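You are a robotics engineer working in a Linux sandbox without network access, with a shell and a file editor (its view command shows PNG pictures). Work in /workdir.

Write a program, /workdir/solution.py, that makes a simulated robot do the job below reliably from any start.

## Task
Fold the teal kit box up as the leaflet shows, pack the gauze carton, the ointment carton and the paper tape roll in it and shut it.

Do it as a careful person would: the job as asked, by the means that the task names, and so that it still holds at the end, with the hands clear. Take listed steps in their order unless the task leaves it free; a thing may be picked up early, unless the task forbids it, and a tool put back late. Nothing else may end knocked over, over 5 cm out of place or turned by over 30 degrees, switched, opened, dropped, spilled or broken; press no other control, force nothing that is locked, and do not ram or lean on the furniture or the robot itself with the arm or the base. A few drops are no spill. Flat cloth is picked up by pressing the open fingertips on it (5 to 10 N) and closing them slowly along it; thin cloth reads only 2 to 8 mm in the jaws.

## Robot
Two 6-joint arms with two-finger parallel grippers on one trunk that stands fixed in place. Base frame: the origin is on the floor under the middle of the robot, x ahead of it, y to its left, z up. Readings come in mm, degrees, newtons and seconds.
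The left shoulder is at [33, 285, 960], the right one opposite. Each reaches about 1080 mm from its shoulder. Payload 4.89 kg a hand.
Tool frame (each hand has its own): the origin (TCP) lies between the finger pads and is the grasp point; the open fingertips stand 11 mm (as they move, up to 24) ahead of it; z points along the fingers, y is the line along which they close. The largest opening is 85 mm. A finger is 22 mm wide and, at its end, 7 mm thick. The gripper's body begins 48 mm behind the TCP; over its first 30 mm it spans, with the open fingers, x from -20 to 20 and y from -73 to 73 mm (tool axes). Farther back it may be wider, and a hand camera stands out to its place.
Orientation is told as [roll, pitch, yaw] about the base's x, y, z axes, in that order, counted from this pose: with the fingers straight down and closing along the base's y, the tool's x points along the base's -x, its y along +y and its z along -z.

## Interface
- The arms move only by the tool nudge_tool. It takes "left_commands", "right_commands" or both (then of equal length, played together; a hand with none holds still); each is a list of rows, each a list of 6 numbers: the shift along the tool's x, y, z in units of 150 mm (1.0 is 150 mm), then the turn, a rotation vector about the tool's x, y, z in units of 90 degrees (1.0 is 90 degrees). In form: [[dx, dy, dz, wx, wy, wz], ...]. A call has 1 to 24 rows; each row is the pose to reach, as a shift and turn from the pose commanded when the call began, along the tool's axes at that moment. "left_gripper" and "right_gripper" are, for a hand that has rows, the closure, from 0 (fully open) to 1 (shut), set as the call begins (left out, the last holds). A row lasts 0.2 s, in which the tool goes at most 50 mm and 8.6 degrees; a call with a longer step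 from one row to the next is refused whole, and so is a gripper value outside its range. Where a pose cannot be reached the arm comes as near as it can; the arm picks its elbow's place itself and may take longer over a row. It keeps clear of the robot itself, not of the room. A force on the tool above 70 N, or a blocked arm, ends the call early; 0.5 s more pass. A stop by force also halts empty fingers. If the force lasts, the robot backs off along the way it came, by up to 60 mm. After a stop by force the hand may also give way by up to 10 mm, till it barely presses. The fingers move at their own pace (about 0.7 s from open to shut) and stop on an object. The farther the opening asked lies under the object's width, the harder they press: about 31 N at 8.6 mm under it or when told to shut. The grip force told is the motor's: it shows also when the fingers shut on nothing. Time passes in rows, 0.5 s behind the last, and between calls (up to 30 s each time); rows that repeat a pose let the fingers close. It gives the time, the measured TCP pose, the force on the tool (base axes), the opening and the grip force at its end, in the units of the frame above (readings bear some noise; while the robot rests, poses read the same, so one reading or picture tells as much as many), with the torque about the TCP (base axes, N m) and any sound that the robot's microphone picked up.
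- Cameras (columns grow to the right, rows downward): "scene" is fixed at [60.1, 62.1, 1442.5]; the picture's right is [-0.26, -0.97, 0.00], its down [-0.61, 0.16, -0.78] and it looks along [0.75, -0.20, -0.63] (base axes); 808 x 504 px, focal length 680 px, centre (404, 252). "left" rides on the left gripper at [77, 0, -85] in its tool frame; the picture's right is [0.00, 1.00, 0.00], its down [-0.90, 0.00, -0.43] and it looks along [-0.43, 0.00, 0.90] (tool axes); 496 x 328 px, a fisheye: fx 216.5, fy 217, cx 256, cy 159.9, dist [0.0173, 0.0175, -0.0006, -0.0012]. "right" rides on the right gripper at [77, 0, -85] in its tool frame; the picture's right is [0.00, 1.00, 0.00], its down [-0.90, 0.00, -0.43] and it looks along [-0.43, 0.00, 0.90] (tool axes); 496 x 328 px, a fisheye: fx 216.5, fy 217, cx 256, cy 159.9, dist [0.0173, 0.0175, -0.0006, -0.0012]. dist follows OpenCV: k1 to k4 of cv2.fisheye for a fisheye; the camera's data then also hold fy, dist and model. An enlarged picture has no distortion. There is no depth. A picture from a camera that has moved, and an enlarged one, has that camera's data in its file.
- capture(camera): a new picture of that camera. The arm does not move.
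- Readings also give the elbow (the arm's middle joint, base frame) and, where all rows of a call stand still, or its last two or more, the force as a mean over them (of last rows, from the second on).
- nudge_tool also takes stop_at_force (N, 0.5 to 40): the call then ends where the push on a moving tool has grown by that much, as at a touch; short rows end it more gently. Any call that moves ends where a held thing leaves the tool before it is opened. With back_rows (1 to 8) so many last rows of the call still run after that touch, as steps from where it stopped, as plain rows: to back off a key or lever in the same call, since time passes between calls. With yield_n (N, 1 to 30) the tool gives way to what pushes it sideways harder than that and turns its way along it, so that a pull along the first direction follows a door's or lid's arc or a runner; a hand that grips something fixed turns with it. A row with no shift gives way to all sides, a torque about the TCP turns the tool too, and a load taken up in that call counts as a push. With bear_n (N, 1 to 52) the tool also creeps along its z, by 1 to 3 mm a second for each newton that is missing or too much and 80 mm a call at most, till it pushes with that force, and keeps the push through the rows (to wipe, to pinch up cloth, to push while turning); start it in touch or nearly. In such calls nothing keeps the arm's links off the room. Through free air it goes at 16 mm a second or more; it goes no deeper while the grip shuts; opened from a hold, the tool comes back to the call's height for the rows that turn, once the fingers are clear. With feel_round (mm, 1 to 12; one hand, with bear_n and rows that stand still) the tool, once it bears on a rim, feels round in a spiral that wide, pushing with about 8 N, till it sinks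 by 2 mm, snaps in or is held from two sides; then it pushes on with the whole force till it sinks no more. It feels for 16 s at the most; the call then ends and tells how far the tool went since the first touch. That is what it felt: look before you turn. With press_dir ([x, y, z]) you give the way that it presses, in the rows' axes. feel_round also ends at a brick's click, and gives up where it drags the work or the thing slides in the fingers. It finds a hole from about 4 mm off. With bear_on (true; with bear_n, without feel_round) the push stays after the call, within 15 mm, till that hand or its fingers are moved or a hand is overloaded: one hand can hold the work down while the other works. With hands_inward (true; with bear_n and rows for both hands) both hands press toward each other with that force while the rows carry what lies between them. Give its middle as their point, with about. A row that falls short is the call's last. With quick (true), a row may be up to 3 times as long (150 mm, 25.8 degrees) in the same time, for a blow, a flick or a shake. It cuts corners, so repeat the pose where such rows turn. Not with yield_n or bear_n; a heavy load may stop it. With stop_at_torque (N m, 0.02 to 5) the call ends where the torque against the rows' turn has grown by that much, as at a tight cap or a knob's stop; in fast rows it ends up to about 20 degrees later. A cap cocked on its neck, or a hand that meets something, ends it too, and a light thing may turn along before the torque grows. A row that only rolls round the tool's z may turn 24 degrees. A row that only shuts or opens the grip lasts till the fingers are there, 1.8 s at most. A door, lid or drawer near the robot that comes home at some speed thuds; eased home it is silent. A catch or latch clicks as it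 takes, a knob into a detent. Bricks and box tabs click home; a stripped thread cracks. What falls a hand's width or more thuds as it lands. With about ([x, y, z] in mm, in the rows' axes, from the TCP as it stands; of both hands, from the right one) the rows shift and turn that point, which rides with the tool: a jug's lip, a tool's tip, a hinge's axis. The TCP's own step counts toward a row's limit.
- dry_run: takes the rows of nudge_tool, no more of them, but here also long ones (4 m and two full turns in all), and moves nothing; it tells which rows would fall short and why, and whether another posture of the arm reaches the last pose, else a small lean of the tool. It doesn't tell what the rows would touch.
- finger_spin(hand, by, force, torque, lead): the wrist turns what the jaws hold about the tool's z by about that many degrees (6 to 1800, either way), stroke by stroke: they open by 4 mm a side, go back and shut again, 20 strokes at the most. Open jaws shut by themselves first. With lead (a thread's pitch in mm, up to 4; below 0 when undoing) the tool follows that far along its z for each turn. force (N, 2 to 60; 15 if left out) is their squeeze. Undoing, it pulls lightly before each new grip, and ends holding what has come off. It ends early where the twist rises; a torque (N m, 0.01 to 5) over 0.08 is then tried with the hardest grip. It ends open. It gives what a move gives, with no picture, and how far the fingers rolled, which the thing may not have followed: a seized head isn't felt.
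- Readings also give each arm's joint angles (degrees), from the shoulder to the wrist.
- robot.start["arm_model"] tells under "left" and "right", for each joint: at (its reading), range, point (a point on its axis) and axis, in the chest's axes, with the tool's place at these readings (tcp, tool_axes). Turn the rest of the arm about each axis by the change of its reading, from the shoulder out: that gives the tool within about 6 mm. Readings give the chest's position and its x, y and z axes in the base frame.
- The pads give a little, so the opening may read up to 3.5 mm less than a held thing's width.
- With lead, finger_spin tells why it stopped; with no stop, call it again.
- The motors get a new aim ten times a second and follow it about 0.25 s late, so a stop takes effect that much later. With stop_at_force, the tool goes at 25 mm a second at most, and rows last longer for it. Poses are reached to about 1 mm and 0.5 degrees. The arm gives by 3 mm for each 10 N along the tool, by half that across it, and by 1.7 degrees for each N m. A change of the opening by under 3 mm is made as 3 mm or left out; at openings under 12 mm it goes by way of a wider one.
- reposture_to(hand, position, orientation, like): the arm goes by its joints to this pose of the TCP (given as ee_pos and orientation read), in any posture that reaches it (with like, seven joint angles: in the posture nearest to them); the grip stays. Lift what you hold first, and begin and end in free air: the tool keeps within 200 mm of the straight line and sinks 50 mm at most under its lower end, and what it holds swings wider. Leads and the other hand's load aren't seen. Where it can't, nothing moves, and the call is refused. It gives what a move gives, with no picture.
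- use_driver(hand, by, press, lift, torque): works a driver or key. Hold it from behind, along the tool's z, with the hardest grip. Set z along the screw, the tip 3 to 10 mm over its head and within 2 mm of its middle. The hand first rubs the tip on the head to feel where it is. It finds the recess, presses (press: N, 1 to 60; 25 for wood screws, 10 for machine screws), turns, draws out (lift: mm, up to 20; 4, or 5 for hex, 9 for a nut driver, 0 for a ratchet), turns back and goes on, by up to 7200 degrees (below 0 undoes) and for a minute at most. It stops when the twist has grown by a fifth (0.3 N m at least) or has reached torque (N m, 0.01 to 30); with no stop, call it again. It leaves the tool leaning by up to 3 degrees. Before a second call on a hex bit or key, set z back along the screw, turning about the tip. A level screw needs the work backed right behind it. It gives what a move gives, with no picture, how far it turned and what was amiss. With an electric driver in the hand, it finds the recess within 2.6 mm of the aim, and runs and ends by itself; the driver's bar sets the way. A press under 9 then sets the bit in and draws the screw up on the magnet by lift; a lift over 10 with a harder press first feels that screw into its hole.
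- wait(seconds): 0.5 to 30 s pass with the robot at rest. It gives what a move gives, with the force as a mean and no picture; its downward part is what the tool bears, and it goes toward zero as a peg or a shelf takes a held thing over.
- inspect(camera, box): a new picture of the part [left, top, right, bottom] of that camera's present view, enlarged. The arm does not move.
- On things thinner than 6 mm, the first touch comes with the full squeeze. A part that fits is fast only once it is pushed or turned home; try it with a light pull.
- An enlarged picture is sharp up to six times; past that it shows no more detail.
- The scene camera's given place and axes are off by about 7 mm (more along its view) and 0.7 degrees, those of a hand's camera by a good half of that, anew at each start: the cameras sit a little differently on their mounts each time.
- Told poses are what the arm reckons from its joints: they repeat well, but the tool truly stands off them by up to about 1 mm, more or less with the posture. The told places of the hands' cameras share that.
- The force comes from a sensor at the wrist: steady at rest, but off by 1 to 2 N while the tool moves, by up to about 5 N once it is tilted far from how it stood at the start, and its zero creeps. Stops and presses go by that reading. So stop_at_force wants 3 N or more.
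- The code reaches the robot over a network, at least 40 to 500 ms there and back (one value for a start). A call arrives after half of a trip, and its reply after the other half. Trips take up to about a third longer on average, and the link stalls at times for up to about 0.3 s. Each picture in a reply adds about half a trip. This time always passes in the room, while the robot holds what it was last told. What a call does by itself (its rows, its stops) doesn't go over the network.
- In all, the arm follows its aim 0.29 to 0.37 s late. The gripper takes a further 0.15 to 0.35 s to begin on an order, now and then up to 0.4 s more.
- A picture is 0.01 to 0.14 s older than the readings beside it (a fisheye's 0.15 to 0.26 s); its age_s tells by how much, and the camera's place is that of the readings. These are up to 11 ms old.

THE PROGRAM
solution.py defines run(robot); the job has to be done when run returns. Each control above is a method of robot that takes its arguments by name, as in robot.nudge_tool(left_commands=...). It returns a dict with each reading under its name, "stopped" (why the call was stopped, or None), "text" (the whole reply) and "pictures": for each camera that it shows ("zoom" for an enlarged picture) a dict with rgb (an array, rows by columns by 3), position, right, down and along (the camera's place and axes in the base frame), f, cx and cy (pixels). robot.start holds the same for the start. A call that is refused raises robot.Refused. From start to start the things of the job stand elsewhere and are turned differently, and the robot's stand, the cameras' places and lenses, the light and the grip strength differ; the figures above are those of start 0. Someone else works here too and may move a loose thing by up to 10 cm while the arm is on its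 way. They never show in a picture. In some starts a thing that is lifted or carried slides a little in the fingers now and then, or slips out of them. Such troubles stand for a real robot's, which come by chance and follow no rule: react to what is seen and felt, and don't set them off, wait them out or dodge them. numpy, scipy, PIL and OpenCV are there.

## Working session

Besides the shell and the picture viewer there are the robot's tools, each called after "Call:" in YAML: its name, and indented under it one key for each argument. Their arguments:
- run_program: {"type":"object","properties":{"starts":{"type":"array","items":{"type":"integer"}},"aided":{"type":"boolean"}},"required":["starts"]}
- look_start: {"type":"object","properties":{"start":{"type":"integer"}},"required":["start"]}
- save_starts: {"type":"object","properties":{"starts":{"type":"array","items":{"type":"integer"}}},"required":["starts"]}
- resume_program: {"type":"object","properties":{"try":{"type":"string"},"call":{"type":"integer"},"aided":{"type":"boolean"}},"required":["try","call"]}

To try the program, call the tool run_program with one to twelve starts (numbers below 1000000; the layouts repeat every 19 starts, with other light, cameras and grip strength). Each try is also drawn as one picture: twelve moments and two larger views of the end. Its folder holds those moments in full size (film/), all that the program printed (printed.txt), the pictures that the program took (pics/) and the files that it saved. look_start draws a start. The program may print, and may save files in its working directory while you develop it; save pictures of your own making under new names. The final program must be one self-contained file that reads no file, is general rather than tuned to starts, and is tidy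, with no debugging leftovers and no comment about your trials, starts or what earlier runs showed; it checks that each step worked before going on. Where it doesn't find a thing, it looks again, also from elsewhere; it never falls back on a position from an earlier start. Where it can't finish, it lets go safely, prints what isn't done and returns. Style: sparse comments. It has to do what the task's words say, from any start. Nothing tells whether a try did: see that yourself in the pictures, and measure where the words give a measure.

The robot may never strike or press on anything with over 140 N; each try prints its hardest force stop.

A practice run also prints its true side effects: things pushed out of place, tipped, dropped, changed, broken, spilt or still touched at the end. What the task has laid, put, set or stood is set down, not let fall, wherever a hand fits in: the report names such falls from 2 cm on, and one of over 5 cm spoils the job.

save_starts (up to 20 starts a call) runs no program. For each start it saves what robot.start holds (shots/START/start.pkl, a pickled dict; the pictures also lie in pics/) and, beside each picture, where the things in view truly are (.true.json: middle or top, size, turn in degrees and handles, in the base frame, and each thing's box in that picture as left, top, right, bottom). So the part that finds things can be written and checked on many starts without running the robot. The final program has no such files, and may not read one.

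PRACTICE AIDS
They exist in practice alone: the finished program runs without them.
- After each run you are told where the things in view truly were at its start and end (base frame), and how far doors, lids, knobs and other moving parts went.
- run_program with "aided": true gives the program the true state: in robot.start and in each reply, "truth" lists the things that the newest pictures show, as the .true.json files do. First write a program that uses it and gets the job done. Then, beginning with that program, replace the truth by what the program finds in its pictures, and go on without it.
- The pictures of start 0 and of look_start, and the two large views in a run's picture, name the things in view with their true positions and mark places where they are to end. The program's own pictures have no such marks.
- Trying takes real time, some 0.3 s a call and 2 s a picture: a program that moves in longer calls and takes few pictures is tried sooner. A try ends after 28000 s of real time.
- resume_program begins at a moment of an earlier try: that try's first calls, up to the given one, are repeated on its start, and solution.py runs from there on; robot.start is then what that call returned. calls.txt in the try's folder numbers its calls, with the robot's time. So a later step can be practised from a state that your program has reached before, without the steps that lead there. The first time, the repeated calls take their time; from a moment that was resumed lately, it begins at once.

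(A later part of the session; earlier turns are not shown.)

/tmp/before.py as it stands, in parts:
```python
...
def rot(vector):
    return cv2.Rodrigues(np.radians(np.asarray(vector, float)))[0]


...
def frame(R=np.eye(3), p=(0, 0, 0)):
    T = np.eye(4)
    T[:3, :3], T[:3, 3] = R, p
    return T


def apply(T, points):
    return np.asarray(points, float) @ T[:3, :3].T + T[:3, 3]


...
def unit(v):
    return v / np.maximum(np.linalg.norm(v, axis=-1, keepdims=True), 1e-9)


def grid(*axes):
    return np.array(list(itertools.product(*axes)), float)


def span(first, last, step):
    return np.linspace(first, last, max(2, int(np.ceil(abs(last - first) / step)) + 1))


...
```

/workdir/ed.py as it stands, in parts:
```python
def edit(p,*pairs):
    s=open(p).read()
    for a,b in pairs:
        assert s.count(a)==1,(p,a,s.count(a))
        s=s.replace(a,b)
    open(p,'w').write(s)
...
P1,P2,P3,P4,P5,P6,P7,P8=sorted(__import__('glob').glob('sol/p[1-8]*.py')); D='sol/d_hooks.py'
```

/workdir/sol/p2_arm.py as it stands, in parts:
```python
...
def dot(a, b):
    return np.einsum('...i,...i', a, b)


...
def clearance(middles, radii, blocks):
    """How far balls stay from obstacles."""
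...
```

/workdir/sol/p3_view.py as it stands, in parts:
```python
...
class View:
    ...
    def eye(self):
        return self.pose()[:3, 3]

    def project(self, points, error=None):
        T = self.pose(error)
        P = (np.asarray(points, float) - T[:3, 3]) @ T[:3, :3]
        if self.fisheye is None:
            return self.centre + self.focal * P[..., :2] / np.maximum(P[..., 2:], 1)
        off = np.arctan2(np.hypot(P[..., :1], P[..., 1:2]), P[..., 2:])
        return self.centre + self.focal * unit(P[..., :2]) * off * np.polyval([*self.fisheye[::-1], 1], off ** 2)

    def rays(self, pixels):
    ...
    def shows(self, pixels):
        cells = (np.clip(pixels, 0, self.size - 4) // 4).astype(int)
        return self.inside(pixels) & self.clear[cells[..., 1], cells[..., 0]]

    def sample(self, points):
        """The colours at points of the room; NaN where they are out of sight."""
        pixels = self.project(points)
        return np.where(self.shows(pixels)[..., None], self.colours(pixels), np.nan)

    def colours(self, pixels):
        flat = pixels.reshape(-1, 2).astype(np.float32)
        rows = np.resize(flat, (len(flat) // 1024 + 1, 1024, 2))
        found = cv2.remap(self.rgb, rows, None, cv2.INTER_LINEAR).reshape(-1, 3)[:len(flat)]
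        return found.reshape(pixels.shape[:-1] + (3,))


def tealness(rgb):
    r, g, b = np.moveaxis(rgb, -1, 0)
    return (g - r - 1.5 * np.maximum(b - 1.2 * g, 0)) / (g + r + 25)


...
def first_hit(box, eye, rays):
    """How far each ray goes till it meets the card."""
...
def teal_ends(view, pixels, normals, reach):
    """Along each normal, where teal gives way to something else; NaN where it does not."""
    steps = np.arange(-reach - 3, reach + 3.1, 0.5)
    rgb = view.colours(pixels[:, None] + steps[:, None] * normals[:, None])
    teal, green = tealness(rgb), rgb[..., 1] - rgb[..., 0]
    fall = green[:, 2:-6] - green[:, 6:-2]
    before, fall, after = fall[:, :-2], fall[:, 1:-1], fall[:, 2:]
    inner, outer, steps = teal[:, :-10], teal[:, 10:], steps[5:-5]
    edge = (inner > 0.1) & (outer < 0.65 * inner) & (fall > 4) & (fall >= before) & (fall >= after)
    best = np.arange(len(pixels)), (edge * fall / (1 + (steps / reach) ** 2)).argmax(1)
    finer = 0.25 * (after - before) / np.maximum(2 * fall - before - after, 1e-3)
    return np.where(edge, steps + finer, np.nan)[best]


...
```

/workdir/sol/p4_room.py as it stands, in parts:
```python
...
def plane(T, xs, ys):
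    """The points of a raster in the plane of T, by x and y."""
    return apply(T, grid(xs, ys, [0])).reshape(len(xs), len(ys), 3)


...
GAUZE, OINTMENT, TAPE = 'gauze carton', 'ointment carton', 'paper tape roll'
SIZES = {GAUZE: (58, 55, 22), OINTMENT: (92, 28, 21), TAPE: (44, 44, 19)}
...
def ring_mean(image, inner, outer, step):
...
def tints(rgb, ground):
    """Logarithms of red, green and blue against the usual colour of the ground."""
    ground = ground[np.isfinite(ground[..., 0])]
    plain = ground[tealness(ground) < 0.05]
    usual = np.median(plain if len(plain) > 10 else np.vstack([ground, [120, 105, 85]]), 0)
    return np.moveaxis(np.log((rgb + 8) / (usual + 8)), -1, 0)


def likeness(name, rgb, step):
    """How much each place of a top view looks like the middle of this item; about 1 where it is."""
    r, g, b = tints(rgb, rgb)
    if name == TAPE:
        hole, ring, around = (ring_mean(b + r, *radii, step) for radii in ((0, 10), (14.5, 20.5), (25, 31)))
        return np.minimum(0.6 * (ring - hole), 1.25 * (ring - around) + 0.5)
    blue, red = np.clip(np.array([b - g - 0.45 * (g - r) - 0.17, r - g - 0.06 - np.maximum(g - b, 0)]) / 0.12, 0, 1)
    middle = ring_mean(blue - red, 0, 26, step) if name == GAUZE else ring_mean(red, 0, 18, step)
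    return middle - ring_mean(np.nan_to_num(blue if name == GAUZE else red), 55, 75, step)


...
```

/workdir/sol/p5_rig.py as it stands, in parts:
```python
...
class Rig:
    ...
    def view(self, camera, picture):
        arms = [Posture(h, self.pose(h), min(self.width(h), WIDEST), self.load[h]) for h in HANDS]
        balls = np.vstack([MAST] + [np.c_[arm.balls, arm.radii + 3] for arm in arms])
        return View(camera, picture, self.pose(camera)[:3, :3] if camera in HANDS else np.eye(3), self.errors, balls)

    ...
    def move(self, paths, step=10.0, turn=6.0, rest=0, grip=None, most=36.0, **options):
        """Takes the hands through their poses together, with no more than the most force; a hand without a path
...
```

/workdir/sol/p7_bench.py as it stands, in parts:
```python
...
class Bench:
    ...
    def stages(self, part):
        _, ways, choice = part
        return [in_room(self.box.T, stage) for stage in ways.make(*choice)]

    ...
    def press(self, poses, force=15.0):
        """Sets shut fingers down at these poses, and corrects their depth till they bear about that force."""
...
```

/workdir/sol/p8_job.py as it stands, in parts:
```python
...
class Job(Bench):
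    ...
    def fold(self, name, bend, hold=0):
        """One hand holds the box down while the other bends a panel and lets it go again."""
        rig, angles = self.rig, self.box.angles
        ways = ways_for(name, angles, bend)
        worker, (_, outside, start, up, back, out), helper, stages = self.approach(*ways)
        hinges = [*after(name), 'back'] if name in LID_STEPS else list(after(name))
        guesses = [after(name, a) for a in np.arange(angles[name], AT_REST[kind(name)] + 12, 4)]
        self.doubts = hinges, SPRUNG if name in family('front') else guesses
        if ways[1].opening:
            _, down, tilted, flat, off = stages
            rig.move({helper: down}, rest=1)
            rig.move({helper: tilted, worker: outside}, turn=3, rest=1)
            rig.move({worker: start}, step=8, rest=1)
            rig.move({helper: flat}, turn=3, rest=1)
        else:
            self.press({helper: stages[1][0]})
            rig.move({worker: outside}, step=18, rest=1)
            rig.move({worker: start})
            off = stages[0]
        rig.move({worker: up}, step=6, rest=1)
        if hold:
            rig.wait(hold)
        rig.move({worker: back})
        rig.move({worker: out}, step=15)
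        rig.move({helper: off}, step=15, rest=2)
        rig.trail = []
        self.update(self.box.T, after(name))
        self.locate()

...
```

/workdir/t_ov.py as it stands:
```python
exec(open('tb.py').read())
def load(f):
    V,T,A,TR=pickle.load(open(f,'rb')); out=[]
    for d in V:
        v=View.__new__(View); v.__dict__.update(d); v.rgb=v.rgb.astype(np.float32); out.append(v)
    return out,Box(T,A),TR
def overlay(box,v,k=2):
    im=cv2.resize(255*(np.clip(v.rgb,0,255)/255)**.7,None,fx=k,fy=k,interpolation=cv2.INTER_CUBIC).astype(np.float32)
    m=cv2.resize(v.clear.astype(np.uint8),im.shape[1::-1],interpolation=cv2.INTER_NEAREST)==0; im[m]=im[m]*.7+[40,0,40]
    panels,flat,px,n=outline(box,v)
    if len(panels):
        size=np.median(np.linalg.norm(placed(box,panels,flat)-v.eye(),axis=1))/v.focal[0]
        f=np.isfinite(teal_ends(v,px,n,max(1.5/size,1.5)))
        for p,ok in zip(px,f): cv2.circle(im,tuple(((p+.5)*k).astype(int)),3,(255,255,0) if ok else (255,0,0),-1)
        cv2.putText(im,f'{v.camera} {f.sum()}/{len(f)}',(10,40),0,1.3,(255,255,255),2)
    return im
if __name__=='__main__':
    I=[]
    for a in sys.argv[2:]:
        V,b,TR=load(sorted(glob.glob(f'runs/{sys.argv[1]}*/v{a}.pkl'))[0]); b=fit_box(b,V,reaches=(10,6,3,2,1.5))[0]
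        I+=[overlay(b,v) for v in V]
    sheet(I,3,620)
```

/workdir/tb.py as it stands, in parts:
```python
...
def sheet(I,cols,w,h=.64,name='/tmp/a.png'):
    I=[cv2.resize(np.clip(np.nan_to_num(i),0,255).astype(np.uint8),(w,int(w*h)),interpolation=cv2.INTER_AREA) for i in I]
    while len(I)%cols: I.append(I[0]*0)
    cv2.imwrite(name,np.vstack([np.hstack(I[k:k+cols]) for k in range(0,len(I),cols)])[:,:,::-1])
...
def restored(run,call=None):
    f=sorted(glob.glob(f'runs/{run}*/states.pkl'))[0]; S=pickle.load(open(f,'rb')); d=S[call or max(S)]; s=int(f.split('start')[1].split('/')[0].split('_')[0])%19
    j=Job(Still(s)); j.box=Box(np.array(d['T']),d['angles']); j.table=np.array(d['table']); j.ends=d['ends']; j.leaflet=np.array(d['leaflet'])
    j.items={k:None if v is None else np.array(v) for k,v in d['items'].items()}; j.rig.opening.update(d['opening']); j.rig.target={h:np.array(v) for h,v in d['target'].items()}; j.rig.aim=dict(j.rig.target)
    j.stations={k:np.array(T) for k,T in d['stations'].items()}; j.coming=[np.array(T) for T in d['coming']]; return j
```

Call:
resume_program:
  try: "074_start119"
  call: 335
  aided: true

```text
start 119: the program ran to its end; ended at 752 s after 16 calls; force stops 0; side effects: w kit is still touched; w kit back is still touched; picture: runs/079_start119/film.png
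truly, at the start (base frame, mm): teal kit box middle [658.0, -114.0, 741.0], turned -145.0 degrees; gauze carton middle [851.0, -414.0, 751.0], turned 4.0 degrees; teal kit box inside top [659.0, -116.0, 743.0], turned -145.0 degrees; ointment carton middle [1011.0, -365.0, 750.0], turned -116.0 degrees; paper tape roll middle [417.0, 71.0, 749.0], turned -15.0 degrees; teal kit box right lid wing middle [683.0, -334.0, 741.0], turned to 0.0 degrees (shut 90.0, open 0.0); teal kit box right back ear middle [619.0, -261.0, 741.0], turned to 0.0 degrees (shut 90.0, open 0.0); teal kit box left front ear middle [695.0, 34.0, 741.0], turned to -0.0 degrees (shut 90.0, open 0.0); teal kit box lid middle [768.0, -271.0, 741.0], turned to 0.0 degrees (shut 90.0, open 0.0); teal kit box inner wall middle [570.0, 11.0, 741.0], turned to 0.0 degrees (shut 90.0, open 0.0); teal kit box lid flap middle [819.0, -343.0, 741.0], turned to 0.0 degrees (shut 90.0, open 0.0); teal kit box wall top middle [586.0, -12.0, 741.0], turned to -0.0 degrees (shut 90.0, open 0.0); teal kit box right side middle [563.0, -181.0, 741.0], turned to 0.0 degrees (shut 90.0, open 0.0); teal kit box front wall middle [601.0, -34.0, 741.0], turned to -0.0 degrees (shut 90.0, open 0.0); teal kit box back wall middle [714.0, -195.0, 741.0], turned to -0.0 degrees (shut 90.0, open 0.0); teal kit box left side middle [752.0, -48.0, 741.0], turned to 0.0 degrees (shut 90.0, open 0.0)
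truly, at the end (base frame, mm): teal kit box middle [608.0, -263.0, 741.0], turned -136.0 degrees; teal kit box inside top [609.0, -265.0, 743.0], turned -136.0 degrees; ointment carton middle [1011.0, -365.0, 750.0], turned -116.0 degrees; paper tape roll middle [417.0, 71.0, 749.0], turned -15.0 degrees; teal kit box right back ear middle [610.0, -358.0, 765.0], turned to 91.8 degrees (shut 90.0, open 0.0); teal kit box back wall middle [659.0, -317.0, 766.0], turned to 90.6 degrees (shut 90.0, open 0.0); teal kit box inner wall middle [561.0, -215.0, 767.0], turned to 95.2 degrees (shut 90.0, open 0.0); teal kit box front wall middle [556.0, -210.0, 766.0], turned to 89.4 degrees (shut 90.0, open 0.0); teal kit box wall top middle [558.0, -212.0, 790.0], turned to 83.9 degrees (shut 90.0, open 0.0); teal kit box right side middle [542.0, -327.0, 766.0], turned to 90.4 degrees (shut 90.0, open 0.0); teal kit box right lid wing middle [582.0, -389.0, 862.0], turned to 0.0 degrees (shut 90.0, open 0.0); teal kit box left back ear middle [702.0, -269.0, 765.0], turned to 91.8 degrees (shut 90.0, open 0.0); teal kit box left side middle [673.0, -200.0, 766.0], turned to 90.4 degrees (shut 90.0, open 0.0); teal kit box lid middle [658.0, -316.0, 859.0], turned to 0.3 degrees (shut 90.0, open 0.0); teal kit box left lid wing middle [734.0, -243.0, 862.0], turned to 0.0 degrees (shut 90.0, open 0.0); teal kit box lid flap middle [657.0, -315.0, 947.0], turned to 0.0 degrees (shut 90.0, open 0.0)
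truly, parts that move: teal kit box right lid wing turns from 90 (shut) to 0 (open) degrees: 0 at the start, 0 to 0 on the way, 0 at the end; teal kit box right back ear turns from 90 (shut) to 0 (open) degrees: 0 at the start, 0 to 91.8 on the way, 91.8 at the end; teal kit box left front ear turns from 90 (shut) to 0 (open) degrees: -0 at the start, -0 to -0 on the way, -0 at the end; teal kit box lid turns from 90 (shut) to 0 (open) degrees: 0 at the start, -0.5 to 0.3 on the way, 0.3 at the end; teal kit box inner wall turns from 90 (shut) to 0 (open) degrees: 0 at the start, 0 to 95.2 on the way, 95.2 at the end; teal kit box lid flap turns from 90 (shut) to 0 (open) degrees: 0 at the start, 0 to 0 on the way, 0 at the end; teal kit box wall top turns from 90 (shut) to 0 (open) degrees: -0 at the start, -0 to 83.9 on the way, 83.9 at the end; teal kit box right side turns from 90 (shut) to 0 (open) degrees: 0 at the start, 0 to 90.4 on the way, 90.4 at the end
```

```bash
cd /workdir && cat runs/079_start119/log.txt | cut -c1-200
```

```text
 w 6 back0 lid-0 l[10,7,2]F[0,-6,18]w0/31 box [1. 1.] 0
 w 8 back16 lid-0 r[76,108,-12]F[0,-3,-7]w0/33 l[9,9,3]F[-1,2,18]w0/31 box [1. 3.] 1
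0 [610.0, -266.0, 742.0]
 w 10 back26 lid-0 r[76,109,-5]F[2,-1,-8]w0/33 l[8,9,4]F[-2,2,20]w0/31 box [-0.  4.] 1
1 [611.0, -266.0, 743.0]
 w 12 back36 lid-0 r[76,108,3]F[3,0,-10]w0/33 l[8,9,5]F[-3,0,23]w0/31 box [-1.  3.] 1
2 [611.0, -265.0, 744.0]
 w 14 back63 lid-0 r[76,106,12]F[2,2,-3]w0/33 l[9,8,2]F[-2,-1,18]w0/30 box [-0.  2.] 1
0 [610.0, -265.0, 741.0]
 w 16 back91 lid0 r[77,86,28]F[2,9,-1]w0/33 l[10,6,2]F[-1,-7,20]w0/31 box [-0. -1.] -1
0 [608.0, -263.0, 741.0]
# 16 end {'front': 89, 'top': 84, 'inner': 95, 'back': 91, 'lid': 0, 'flap': 0, 'ns': 90, 'nbe': 92, 'nw': 0, 'fs': 90, 'fbe': 92, 'fw': 0}
```

```bash
cd /workdir && export OMP_NUM_THREADS=1 && cat ed.py && PYTHONPATH=. python - <<'E'
from ed import *
edit(P8,("""            self.press({helper: stages[1][0]})
            rig.move({worker: outside}, step=18, rest=1)""","""            self.press({helper: stages[1][0]}, force=20 if name in ('front', 'back') else 15)
            rig.move({worker: outside}, step=18, rest=1)"""))
E
cat > t_lst.py <<'E'
exec(open('t_ov.py').read().split("if __name__")[0])
for f in sorted(glob.glob('runs/06[89]*/v*.pkl')+glob.glob('runs/07[0-3]*/v*.pkl')):
    V,b,TR=load(f)
    if len(V)<4: continue
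    L=np.linalg.inv(b.T)
    print(f[5:],len(V),*[f"{n[0]}{apply(L,TR[n]['centre']).round().astype(int).tolist()}t{TR[n].get('tilt')}".replace(' ','') for n in SIZES if n in TR])
print(TR[GAUZE])
E
python t_lst.py
```

```text
def edit(p,*pairs):
    s=open(p).read()
    for a,b in pairs:
        assert s.count(a)==1,(p,a,s.count(a))
        s=s.replace(a,b)
    open(p,'w').write(s)
def between(p,a,b):
    s=open(p).read(); i=s.index(a); return s[i:s.index(b,i)] if b else s[i:]
P1,P2,P3,P4,P5,P6,P7,P8=sorted(__import__('glob').glob('sol/p[1-8]*.py')); D='sol/d_hooks.py'
068_start55/v442.pkl 5 g[-21,190,16]t0 o[-15,626,12]t0 p[-326,-150,11]t0
068_start55/v527.pkl 5 g[-249,-477,167]t72 o[-262,-422,437]t40 p[-325,-150,11]t0
068_start55/v540.pkl 5 g[-122,-223,16]t0 o[-262,-422,437]t42 p[-325,-150,11]t0
068_start55/v584.pkl 5 g[-122,-223,16]t0 o[-36,201,16]t90 p[-325,-150,11]t0
068_start55/v597.pkl 5 g[-122,-223,16]t0 o[-36,201,16]t90 p[-325,-150,11]t0
068_start55/v613.pkl 5 g[-122,-223,16]t0 o[-36,201,16]t90 p[-325,-150,11]t0
068_start55/v627.pkl 5 g[-122,-223,16]t0 o[-36,201,16]t90 p[-325,-150,11]t0
068_start55/v644.pkl 5 g[-122,-223,16]t0 o[-36,201,16]t90 p[-325,-150,11]t0
068_start55/v658.pkl 5 g[-122,-223,16]t0 o[-36,201,16]t90 p[-325,-150,11]t0
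068_start55/v675.pkl 5 g[-122,-223,16]t0 o[-36,201,16]t90 p[-325,-150,11]t0
068_start55/v689.pkl 5 g[-122,-223,16]t0 o[-36,201,16]t90 p[-325,-150,11]t0
068_start55/v706.pkl 5 g[-122,-223,16]t0 o[-36,201,16]t90 p[-325,-150,11]t0
068_start55/v720.pkl 5 g[-122,-223,16]t0 o[-36,201,16]t90 p[-325,-150,11]t0
069_start55/v415.pkl 5 g[-12,205,16]t180 o[-14,626,12]t0 p[-326,-150,11]t0
069_start55/v507.pkl 5 g[-30,-19,20]t178 o[-58,204,41]t34 p[-324,-151,11]t0
069_start55/v958.pkl 5 g[-32,-11,16]t180 o[13,47,15]t0 p[-57,37,27]t90
070_start55/v1041.pkl 5 g[21,5,16]t0 o[-50,18,15]t180 p[281,159,416]t0
070_start55/v1105.pkl 5 g[22,5,16]t0 o[-50,18,15]t180 p[280,159,416]t0
070_start55/v521.pkl 5 g[-30,-21,20]t3 o[-55,205,40]t33 p[-323,-155,11]t0
070_start55/v643.pkl 5 g[-32,-21,16]t0 o[-29,-5,37]t180 p[-305,-175,11]t0
070_start55/v774.pkl 5 g[30,42,16]t0 o[-15,44,15]t180 p[-327,-144,11]t0
070_start55/v881.pkl 5 g[25,7,16]t0 o[-46,20,15]t180 p[283,162,415]t1
070_start55/v943.pkl 5 g[22,4,16]t0 o[-50,18,15]t180 p[281,158,416]t0
072_start55/v591.pkl 5 g[42,-23,34]t90 o[-8,44,15]t0 p[55,-51,68]t14
072_start55/v949.pkl 5 g[17,9,34]t90 o[-33,77,15]t0 p[34,-20,27]t90
073_start55/v1017.pkl 5 g[-25,9,16]t0 o[17,-20,31]t20 p[63,-50,26]t90
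073_start55/v1083.pkl 5 g[-24,5,16]t0 o[19,-22,31]t20 p[66,-54,26]t90
073_start55/v795.pkl 5 g[10,9,16]t0 o[28,-1,37]t0 p[113,-6,27]t90
073_start55/v896.pkl 5 g[-28,-4,16]t0 o[15,-20,32]t21 p[70,-32,27]t90
073_start55/v955.pkl 5 g[-37,5,16]t0 o[3,-21,32]t20 p[53,-47,26]t90
{'name': 'gauze carton', 'centre': [509.0, -62.0, 754.0], 'size': [58.0, 55.0, 22.0], 'yaw': 46.0, 'tilt': 0, 'foot_top_z': [743.0, 765.0]}
```

```bash
cd /workdir && export OMP_NUM_THREADS=1 && cat > t_crop.py <<'E'
exec(open('t_ov.py').read().split("if __name__")[0])
def crop(v,p,r=95,n=300):
    px=v.project(np.array(p)); d=np.linalg.norm(v.eye()-p); h=r*v.focal[0]/d
    g=np.stack(np.meshgrid(np.linspace(px[0]-h,px[0]+h,n),np.linspace(px[1]-h,px[1]+h,n)),-1)
    im=255*(np.clip(v.colours(g),0,255)/255)**.7
    return np.where(v.shows(g)[...,None],im,im*.6+[40,0,40]).astype(np.float32),(lambda P:(v.project(P)-px+h)/(2*h)*(n-1))
if __name__=='__main__':
    I=[]
    for f,n in (('072_start55/v591',GAUZE),('072_start55/v949',GAUZE),('070_start55/v521',OINTMENT),('073_start55/v896',OINTMENT),('069_start55/v958',TAPE)):
        V,b,TR=load(f'runs/{f}.pkl'); I+=[crop(v,TR[n]['centre'])[0] for v in V]
    sheet(I,5,300,1)
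E
python t_crop.py
```

```text
(no output)
```

View /tmp/a.png

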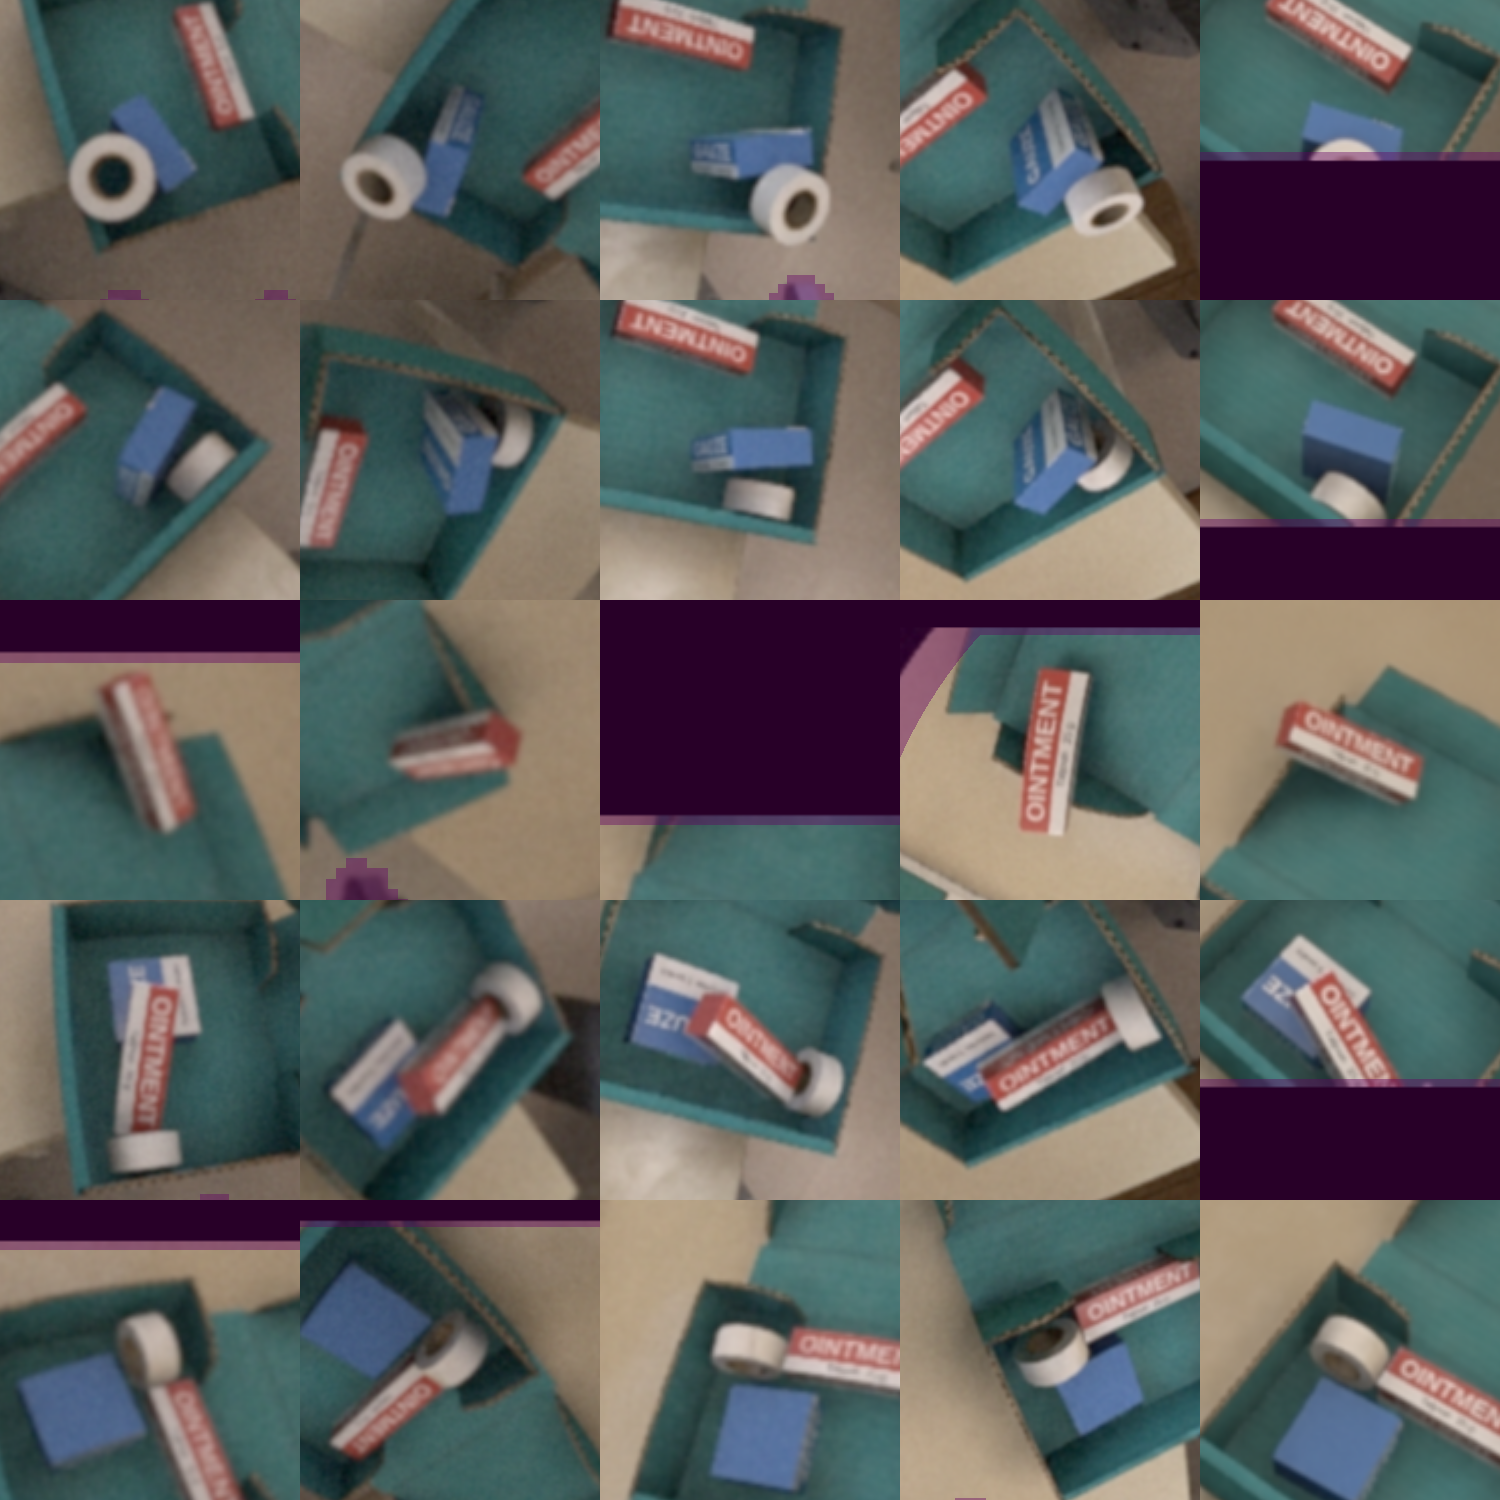

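```bash
cd /workdir && export OMP_NUM_THREADS=1 && grep -n "def clearance" -A14 sol/p2_arm.py; grep -n "def dot" -A3 sol/*.py; PYTHONPATH=. python - <<'E'
from ed import *
edit(P4,('''def likeness(name, rgb, step):''','''def hues(r, g, b):
    """How blue and how red these tints are, from 0 to 1."""
    return np.clip(np.array([b - g - 0.45 * (g - r) - 0.17, r - g - 0.06 - np.maximum(g - b, 0)]) / 0.12, 0, 1)


def likeness(name, rgb, step):'''),
('''    blue, red = np.clip(np.array([b - g - 0.45 * (g - r) - 0.17, r - g - 0.06 - np.maximum(g - b, 0)]) / 0.12, 0, 1)
    middle''','''    blue, red = hues(r, g, b)
    middle'''))
s=open(P4).read().rstrip()+'''


def surface(name):
    """Points on an item's faces, from its middle, and their normals, each as long as its patch is large."""
    half, rows = np.array(SIZES[name]) / 2, []
    if name == TAPE:
        for out in (rot(turn * Z)[0] for turn in range(0, 360, 18)):
            rows += [(half[0] * out + z * Z, 44 * out) for z in (-8, 0, 8)]
            rows += [(radius * out + side * half * Z, 26 * side * Z) for radius in (15, 21) for side in (-1, 1)]
    else:
        for normal in np.vstack([np.eye(3), -np.eye(3)]):
            face = grid(*([n * h] if n else span(1 - h, h - 1, 9) for n, h in zip(normal, half)))
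            rows += [(point, normal * 4 * half[normal == 0].prod() / len(face)) for point in face]
    return np.moveaxis(rows, 1, 0)


class Evidence:
    """What each pixel of a view says for an item (up to 1) or against it, and how far off the box is there."""

    def __init__(self, name, view, box, table):
        self.view = view
        r, g, b = tints(view.rgb, view.sample(plane(table, np.arange(-330, 0, 15), np.arange(-400, 400, 15))))
        blue, red = hues(r, g, b)
        pale = np.minimum.reduce([(b - r - 0.16) / 0.1, (0.1 - tealness(view.rgb)) / 0.05, (b + 0.45) / 0.25])
        white = np.clip(pale, 0, 1 - np.maximum(blue, red))
        shares = {GAUZE: (2, 0.8, 1.4), OINTMENT: (0.8, 2, 1.4), TAPE: (0.7, 0.7, 2)}[name]
        pixels = np.stack(np.meshgrid(*map(np.arange, view.size)), -1)
        depth = first_hit(box, view.eye(), view.rays(pixels).reshape(-1, 3)).reshape(r.shape)
        weight = (np.dstack([blue, red, white]) @ shares - 1) * view.shows(pixels)
        self.layers = np.dstack([weight, np.minimum(depth, 3000)]).astype(np.float32)

    def at(self, points):
        pixels = self.view.project(points)
        weight, depth = np.moveaxis(read_off(self.layers, pixels), -1, 0)
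        return weight * (np.linalg.norm(points - self.view.eye(), axis=-1) < depth + 4)


def find_fallen(name, views, box, table, place, blocks):
    """The pose of an item that may lie in any way near this place, outside of the blocks; or None."""
    proofs, random = [Evidence(name, view, box, table) for view in views], np.random.default_rng(0)
    skin, normals = surface(name)
    area = np.linalg.norm(normals, axis=1).sum() / 4

    def taken(points):
        return (points[..., 2] < table[2, 3] - 1) | (clearance(points[..., None, :], np.zeros(1), blocks) < -2)

    def merit(turns, middles):
        points, facing = (np.einsum('nij,mj->nmi', turns, v) for v in (skin, normals))
        points += middles[:, None]
        seen = sum(proof.at(points) * np.maximum(dot(facing, unit(proof.view.eye() - middles)[:, None]), 0)
                   for proof in proofs)
        return seen.sum(1) / area / len(views) - 2 * taken(points).mean(1)

    spots = [*place[:2], table[2, 3]] + grid(*[np.arange(-160, 161, 8)] * 2, range(14, 75, 12))
    probes = spots[:, None] + grid(*[(-8, 8)] * 3)
    coarse = (sum(proof.at(probes) for proof in proofs) - len(views) * taken(probes)).mean(1)
    middles = np.repeat(spots[np.argsort(-coarse)[:30]], 40, 0)
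    turns = Rotation.random(len(middles), random).as_matrix()
    best = np.argsort(-merit(turns, middles))[:64]
    turns, middles = turns[best], middles[best]
    for size in np.geomspace(9, 0.4, 30):
        count = len(middles)
        steps = size * random.normal(size=(count, 12, 6)) * (np.arange(12) > 0)[:, None]
        turns = Rotation.from_rotvec(steps[..., :3].reshape(-1, 3) / 25).as_matrix() @ np.repeat(turns, 12, 0)
        middles = (middles[:, None] + steps[..., 3:]).reshape(-1, 3)
        merits = merit(turns, middles)
        best = 12 * np.arange(count) + merits.reshape(count, 12).argmax(1)
        best = best[np.argsort(-merits[best])[:int(0.93 * count) + 1]]
        turns, middles, sure = turns[best], middles[best], merits[best[0]]
    return turns[0], middles[0], sure
'''
open(P4,'w').write(s)
edit(P3,('''        return np.where(self.shows(pixels)[..., None], self.colours(pixels), np.nan)

    def colours(self, pixels):
        flat = pixels.reshape(-1, 2).astype(np.float32)
        rows = np.resize(flat, (len(flat) // 1024 + 1, 1024, 2))
        found = cv2.remap(self.rgb, rows, None, cv2.INTER_LINEAR).reshape(-1, 3)[:len(flat)]
        return found.reshape(pixels.shape[:-1] + (3,))
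''','''        return np.where(self.shows(pixels)[..., None], read_off(self.rgb, pixels), np.nan)


def read_off(image, pixels):
    flat = pixels.reshape(-1, 2).astype(np.float32)
    rows = np.resize(flat, (len(flat) // 1024 + 1, 1024, 2))
    found = cv2.remap(image, rows, None, cv2.INTER_LINEAR).reshape(-1, image.shape[2])[:len(flat)]
    return found.reshape(*pixels.shape[:-1], -1)
'''),("view.colours(pixels[:, None]","read_off(view.rgb, pixels[:, None]"))
E
sed -i 's/v.colours(g)/read_off(v.rgb,g)/' t_crop.py; grep -n "colours(" sol/*.py *.py | grep -v final_ | grep -v solution
cat > t_ff.py <<'E'
exec(open('t_crop.py').read().split("if __name__")[0])
def table_of(f):
    S=pickle.load(open(os.path.dirname(f)+'/states.pkl','rb')); return np.array(S[max(S)]['table'])
def draw(v,name,R,m,p):
    im,pr=crop(v,p,70,200); h=np.array(SIZES[name])/2
    if name==TAPE: L=[[m+R@(22*rot(a*Z)[0]+s*9.5*Z) for a in range(0,361,20)] for s in (-1,1)]
    else:
        C=grid(*[(-1,1)]*3); L=[[m+R@(a*h),m+R@(b*h)] for a in C for b in C if np.abs(a-b).sum()==2]
    for l in L: cv2.polylines(im,[pr(np.array(l)).round().astype(np.int32)],False,(255,255,0),1)
    return im
if __name__=='__main__':
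    I=[]
    for f in sys.argv[1:]:
        f=glob.glob(f'runs/{f[:3]}*/v{f[4:]}.pkl')[0]; V,b,TR=load(f); T=table_of(f); blocks=[]; out=[]
        for n in SIZES:
            c=np.array(TR[n]['centre']); L=apply(np.linalg.inv(b.T),c)
            if abs(L[0])>130 or not -100<L[1]<320: continue
            t=time.time(); R,m,sure=find_fallen(n,V,b,T,c+[40,-50,0],blocks)
            blocks.append((frame(R,m),np.array(SIZES[n])/2))
            out.append(f"{n[0]} {sure:.2f} e{(m-c).round().astype(int).tolist()} t{np.degrees(np.arccos(abs(R[2,2]))):.0f}/{TR[n]['tilt']} {time.time()-t:.0f}s".replace(', ',','))
            if 8<TR[n]['tilt']<172 or np.linalg.norm(m-c)>6: I+=[draw(v,n,R,m,c) for v in V[:4]]
        print(f[5:8],f[-8:-4],*out,sep=' | ',flush=True)
    if I: sheet(I[:56],8,200,1)
E
python t_ff.py 072:591 072:949 070:521 073:896 069:958 073:795 070:643 069:507 068:584 073:1083
```

```text
90:def clearance(middles, radii, blocks):
91-    """How far balls stay from obstacles."""
92-    least = np.full(middles.shape[:-2], 500.0)
93-    for T, half in blocks:
94-        out = np.abs((middles - T[:3, 3]) @ T[:3, :3]) - half
95-        beyond = np.maximum(out, 0)
96-        least = np.minimum(least, (np.sqrt(dot(beyond, beyond)) + np.minimum(out.max(-1), 0) - radii).min(-1))
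97-    return least
98-
99-
100-def ball_gaps(a, ra, b, rb):
101-    square = dot(a, a)[..., :, None] + dot(b, b)[..., None, :] - 2 * a @ np.swapaxes(b, -1, -2)
102-    return (np.sqrt(np.maximum(square, 0)) - ra[:, None] - rb).min((-1, -2))
103-
104-
sol/p2_arm.py:11:def dot(a, b):
sol/p2_arm.py-12-    return np.einsum('...i,...i', a, b)
sol/p2_arm.py-13-
sol/p2_arm.py-14-Traceback (most recent call last):
  File "/workdir/t_ff.py", line 1, in <module>
    exec(open('t_crop.py').read().split("if __name__")[0])
    ~~~~^^^^^^^^^^^^^^^^^^^^^^^^^^^^^^^^^^^^^^^^^^^^^^^^^^
  File "<string>", line 1
    exec(open('t_ov.py').read().split("
                                      ^
SyntaxError: unterminated string literal (detected at line 1)
```

```bash
cd /workdir && export OMP_NUM_THREADS=1 && sed -i '1s/.*/exec(open("t_crop.py").read().rsplit("\\nif __name__",1)[0])/' t_ff.py && python t_ff.py 072:591 072:949 070:521 073:896 069:958 073:795 070:643 069:507 068:584 073:1083
```

```text
072 | v591 | g 0.65 e[82,-3,-4] t77/90 3s | o 0.94 e[2,1,-1] t14/0 3s | p 0.51 e[-1,0,-1] t15/14 3s
072 | v949 | g 0.54 e[79,-8,-5] t73/90 3s | o 0.81 e[0,4,2] t73/0 3s | p 0.22 e[0,1,2] t86/90 3s
070 | v521 | g 0.76 e[-2,0,-1] t4/3 3s | o 0.66 e[1,2,-2] t86/33 3s
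073 | v896 | g 0.86 e[-16,-1,8] t29/0 3s | o 0.77 e[-4,0,3] t33/21 3s | p 0.40 e[-1,1,1] t89/90 3s
069 | v958 | g 0.94 e[0,1,-2] t4/180 3s | o 0.91 e[-2,0,1] t68/0 3s | p 0.31 e[-4,-6,8] t72/90 3s
073 | v795 | g 1.08 e[-5,0,13] t43/0 3s | o 0.95 e[-2,0,3] t32/0 3s | p 0.33 e[0,1,1] t88/90 3s
070 | v643 | g 1.44 e[3,1,12] t43/0 3s | o 1.37 e[-1,0,-1] t43/180 3s
069 | v507 | g 0.87 e[-1,1,-3] t3/178 3s | o 0.64 e[1,0,-2] t85/34 3s
068 | v584 | o 0.80 e[-4,4,0] t87/90 3s
073 | 1083 | g 0.60 e[-22,-5,20] t57/0 3s | o 0.45 e[-15,-2,26] t75/20 3s | p 0.20 e[13,7,-11] t19/90 3s
```

View /tmp/a.png

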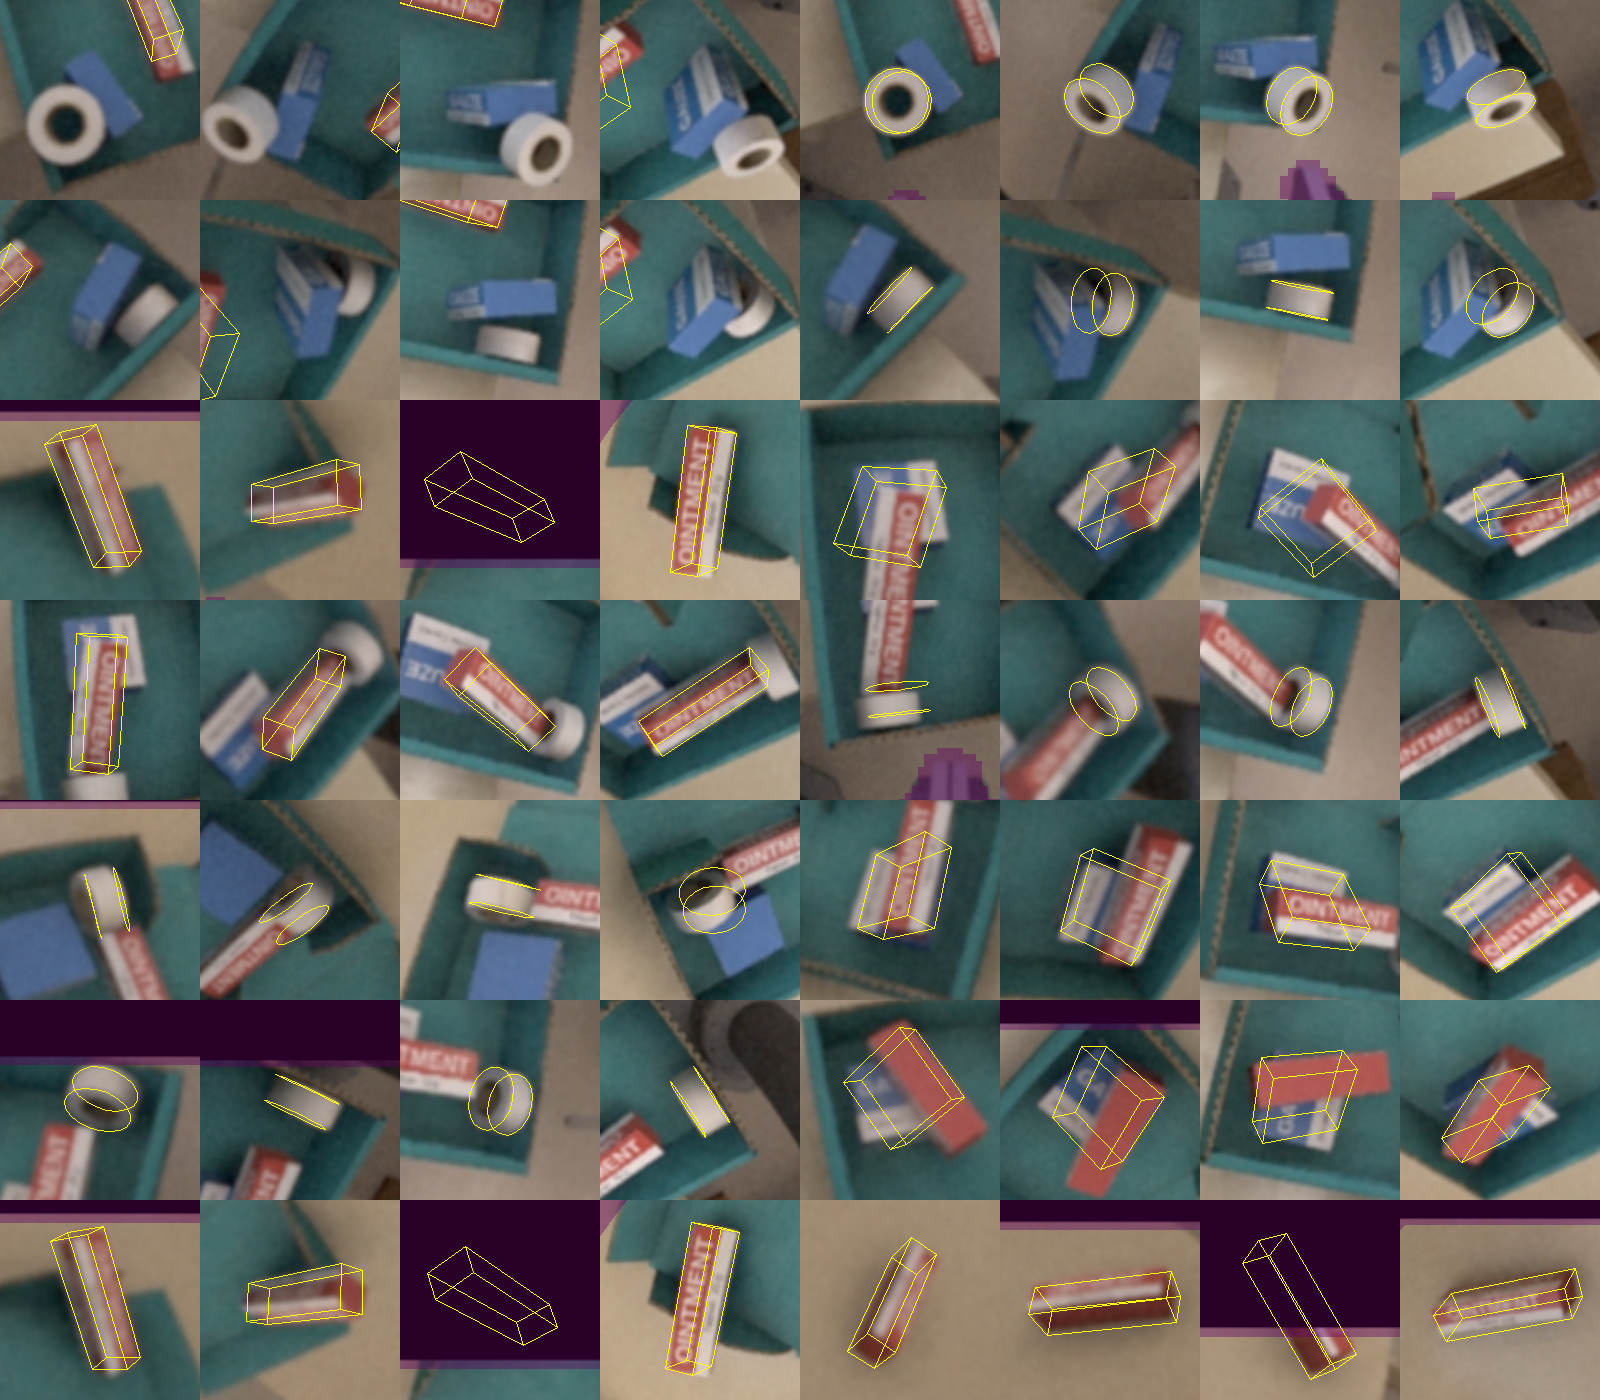

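```bash
cd /workdir && export OMP_NUM_THREADS=1 && PYTHONPATH=. python - <<'E'
from ed import *
edit(P4,('''    return np.clip(np.array([b - g - 0.45 * (g - r) - 0.17, r - g - 0.06 - np.maximum(g - b, 0)]) / 0.12, 0, 1)
''','''    blue, red = np.clip(np.array([b - g - 0.45 * (g - r) - 0.17, r - g - 0.06 - np.maximum(g - b, 0)]) / 0.12, 0, 1)
    return np.maximum(blue - red, 0), red
'''),("ring_mean(blue - red, 0, 26, step)","ring_mean(blue, 0, 26, step)"))
E
python t_ff.py 072:591 072:949 070:521 073:896 069:958 073:795 070:643 069:507 068:584 073:1083 073:1017 073:955 070:774 070:881 069:415 068:442; cat t_pk.py | head -30
```

```text
072 | v591 | g 0.43 e[-3,-1,-1] t88/90 3s | o 0.56 e[2,0,0] t19/0 3s | p 0.51 e[-1,0,0] t15/14 3s
072 | v949 | g 0.43 e[-2,2,-1] t87/90 3s | o 0.50 e[-2,2,4] t81/0 3s | p 0.21 e[0,1,1] t87/90 3s
070 | v521 | g 0.76 e[-2,0,-1] t4/3 3s | o 0.36 e[5,1,-2] t62/33 3s
073 | v896 | g 0.40 e[-2,0,1] t2/0 3s | o 0.50 e[-2,1,3] t62/21 3s | p 0.36 e[-4,0,1] t80/90 3s
069 | v958 | g 0.94 e[0,1,-2] t3/180 3s | o 0.48 e[-1,-2,3] t76/0 3s | p 0.28 e[0,-3,4] t73/90 3s
073 | v795 | g 0.37 e[-3,2,10] t34/0 3s | o 0.41 e[6,-3,13] t35/0 3s | p 0.33 e[-1,2,0] t88/90 3s
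070 | v643 | g 0.33 e[0,0,0] t5/0 3s | o 0.81 e[-1,1,1] t5/180 3s
069 | v507 | g 0.87 e[-1,1,-3] t5/178 3s | o 0.35 e[5,-1,-3] t64/34 3s
068 | v584 | o 0.48 e[0,2,-6] t0/90 3s
073 | 1083 | g 0.37 e[0,1,-4] t3/0 3s | o 0.31 e[-6,-2,-2] t88/20 3s | p 0.18 e[2,2,-4] t80/90 3s
073 | 1017 | g 0.37 e[-1,-1,-1] t8/0 3s | o 0.28 e[-5,-1,0] t41/20 3s | p 0.17 e[1,2,-2] t86/90 3s
073 | v955 | g 0.45 e[-1,-1,-2] t6/0 3s | o 0.39 e[-4,0,-1] t60/20 3s | p 0.00 e[168,-170,24] t88/90 3s
070 | v774 | g 0.82 e[2,6,0] t8/0 3s | o 0.79 e[-2,3,0] t87/180 3s
070 | v881 | g 0.77 e[-1,0,-2] t4/0 3s | o 0.78 e[0,-1,1] t77/180 3s
069 | v415 | g 0.73 e[0,1,-4] t3/180 3s
068 | v442 | g 0.69 e[1,0,-4] t3/0 3s
exec(open('t_rep.py').read().rsplit("if __name__",1)[0])
xs,ys=Bench.raster(None); L=plane(np.eye(4),xs,ys)
def lk(name,rgb,sur,teal):
    r,g,b=tints(rgb,rgb)
    if name==TAPE: return likeness(name,rgb,3)
    blue,red=np.clip((b-g-0.45*(g-r)-0.17)/.12,0,1),np.clip((r-g-0.06-np.maximum(g-b,0))/.12,0,1)
    m,o=(blue,red) if name==GAUZE else (red,blue)
    return ring_mean(m-teal*o,0,26 if name==GAUZE else 18,3)-sur*np.nan_to_num(ring_mean(np.nan_to_num(m),55,75,3))
VAR=[(0,0,.15),(0,1,.15),(1,1,.15)]
R={}
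for f in sorted(glob.glob('sv/*.pkl')):
    if f.endswith(('start0.pkl','start59.pkl')): continue
    V,b,T,TR=cached(f); P=plane(T,xs,ys)
    for name in (GAUZE,OINTMENT):
        if name not in TR: continue
        S=[v.sample(P+SIZES[name][2]*Z) for v in V]; near=np.linalg.norm(P[...,:2]-TR[name]['centre'][:2],axis=-1)<70
        for var in VAR:
            maps=np.array([lk(name,s,*var[:2]) for s in S]); n=np.isfinite(maps).sum(0); sc=np.nansum(np.clip(maps,-.2,1),0)/(n+var[2]*len(V))
            R.setdefault((name,var),[]).append((sc[near].max(),sc[~near&(L[...,0]<0)].max(),f[12:-4]))
for k,v in R.items():
    v.sort(key=lambda r:r[0]-r[1]); print(k[0][:5],k[1],*[f'{s}:{a:.2f}/{b:.2f}' for a,b,s in v[:6]],'| maxF %.2f'%max(r[1] for r in v))
```

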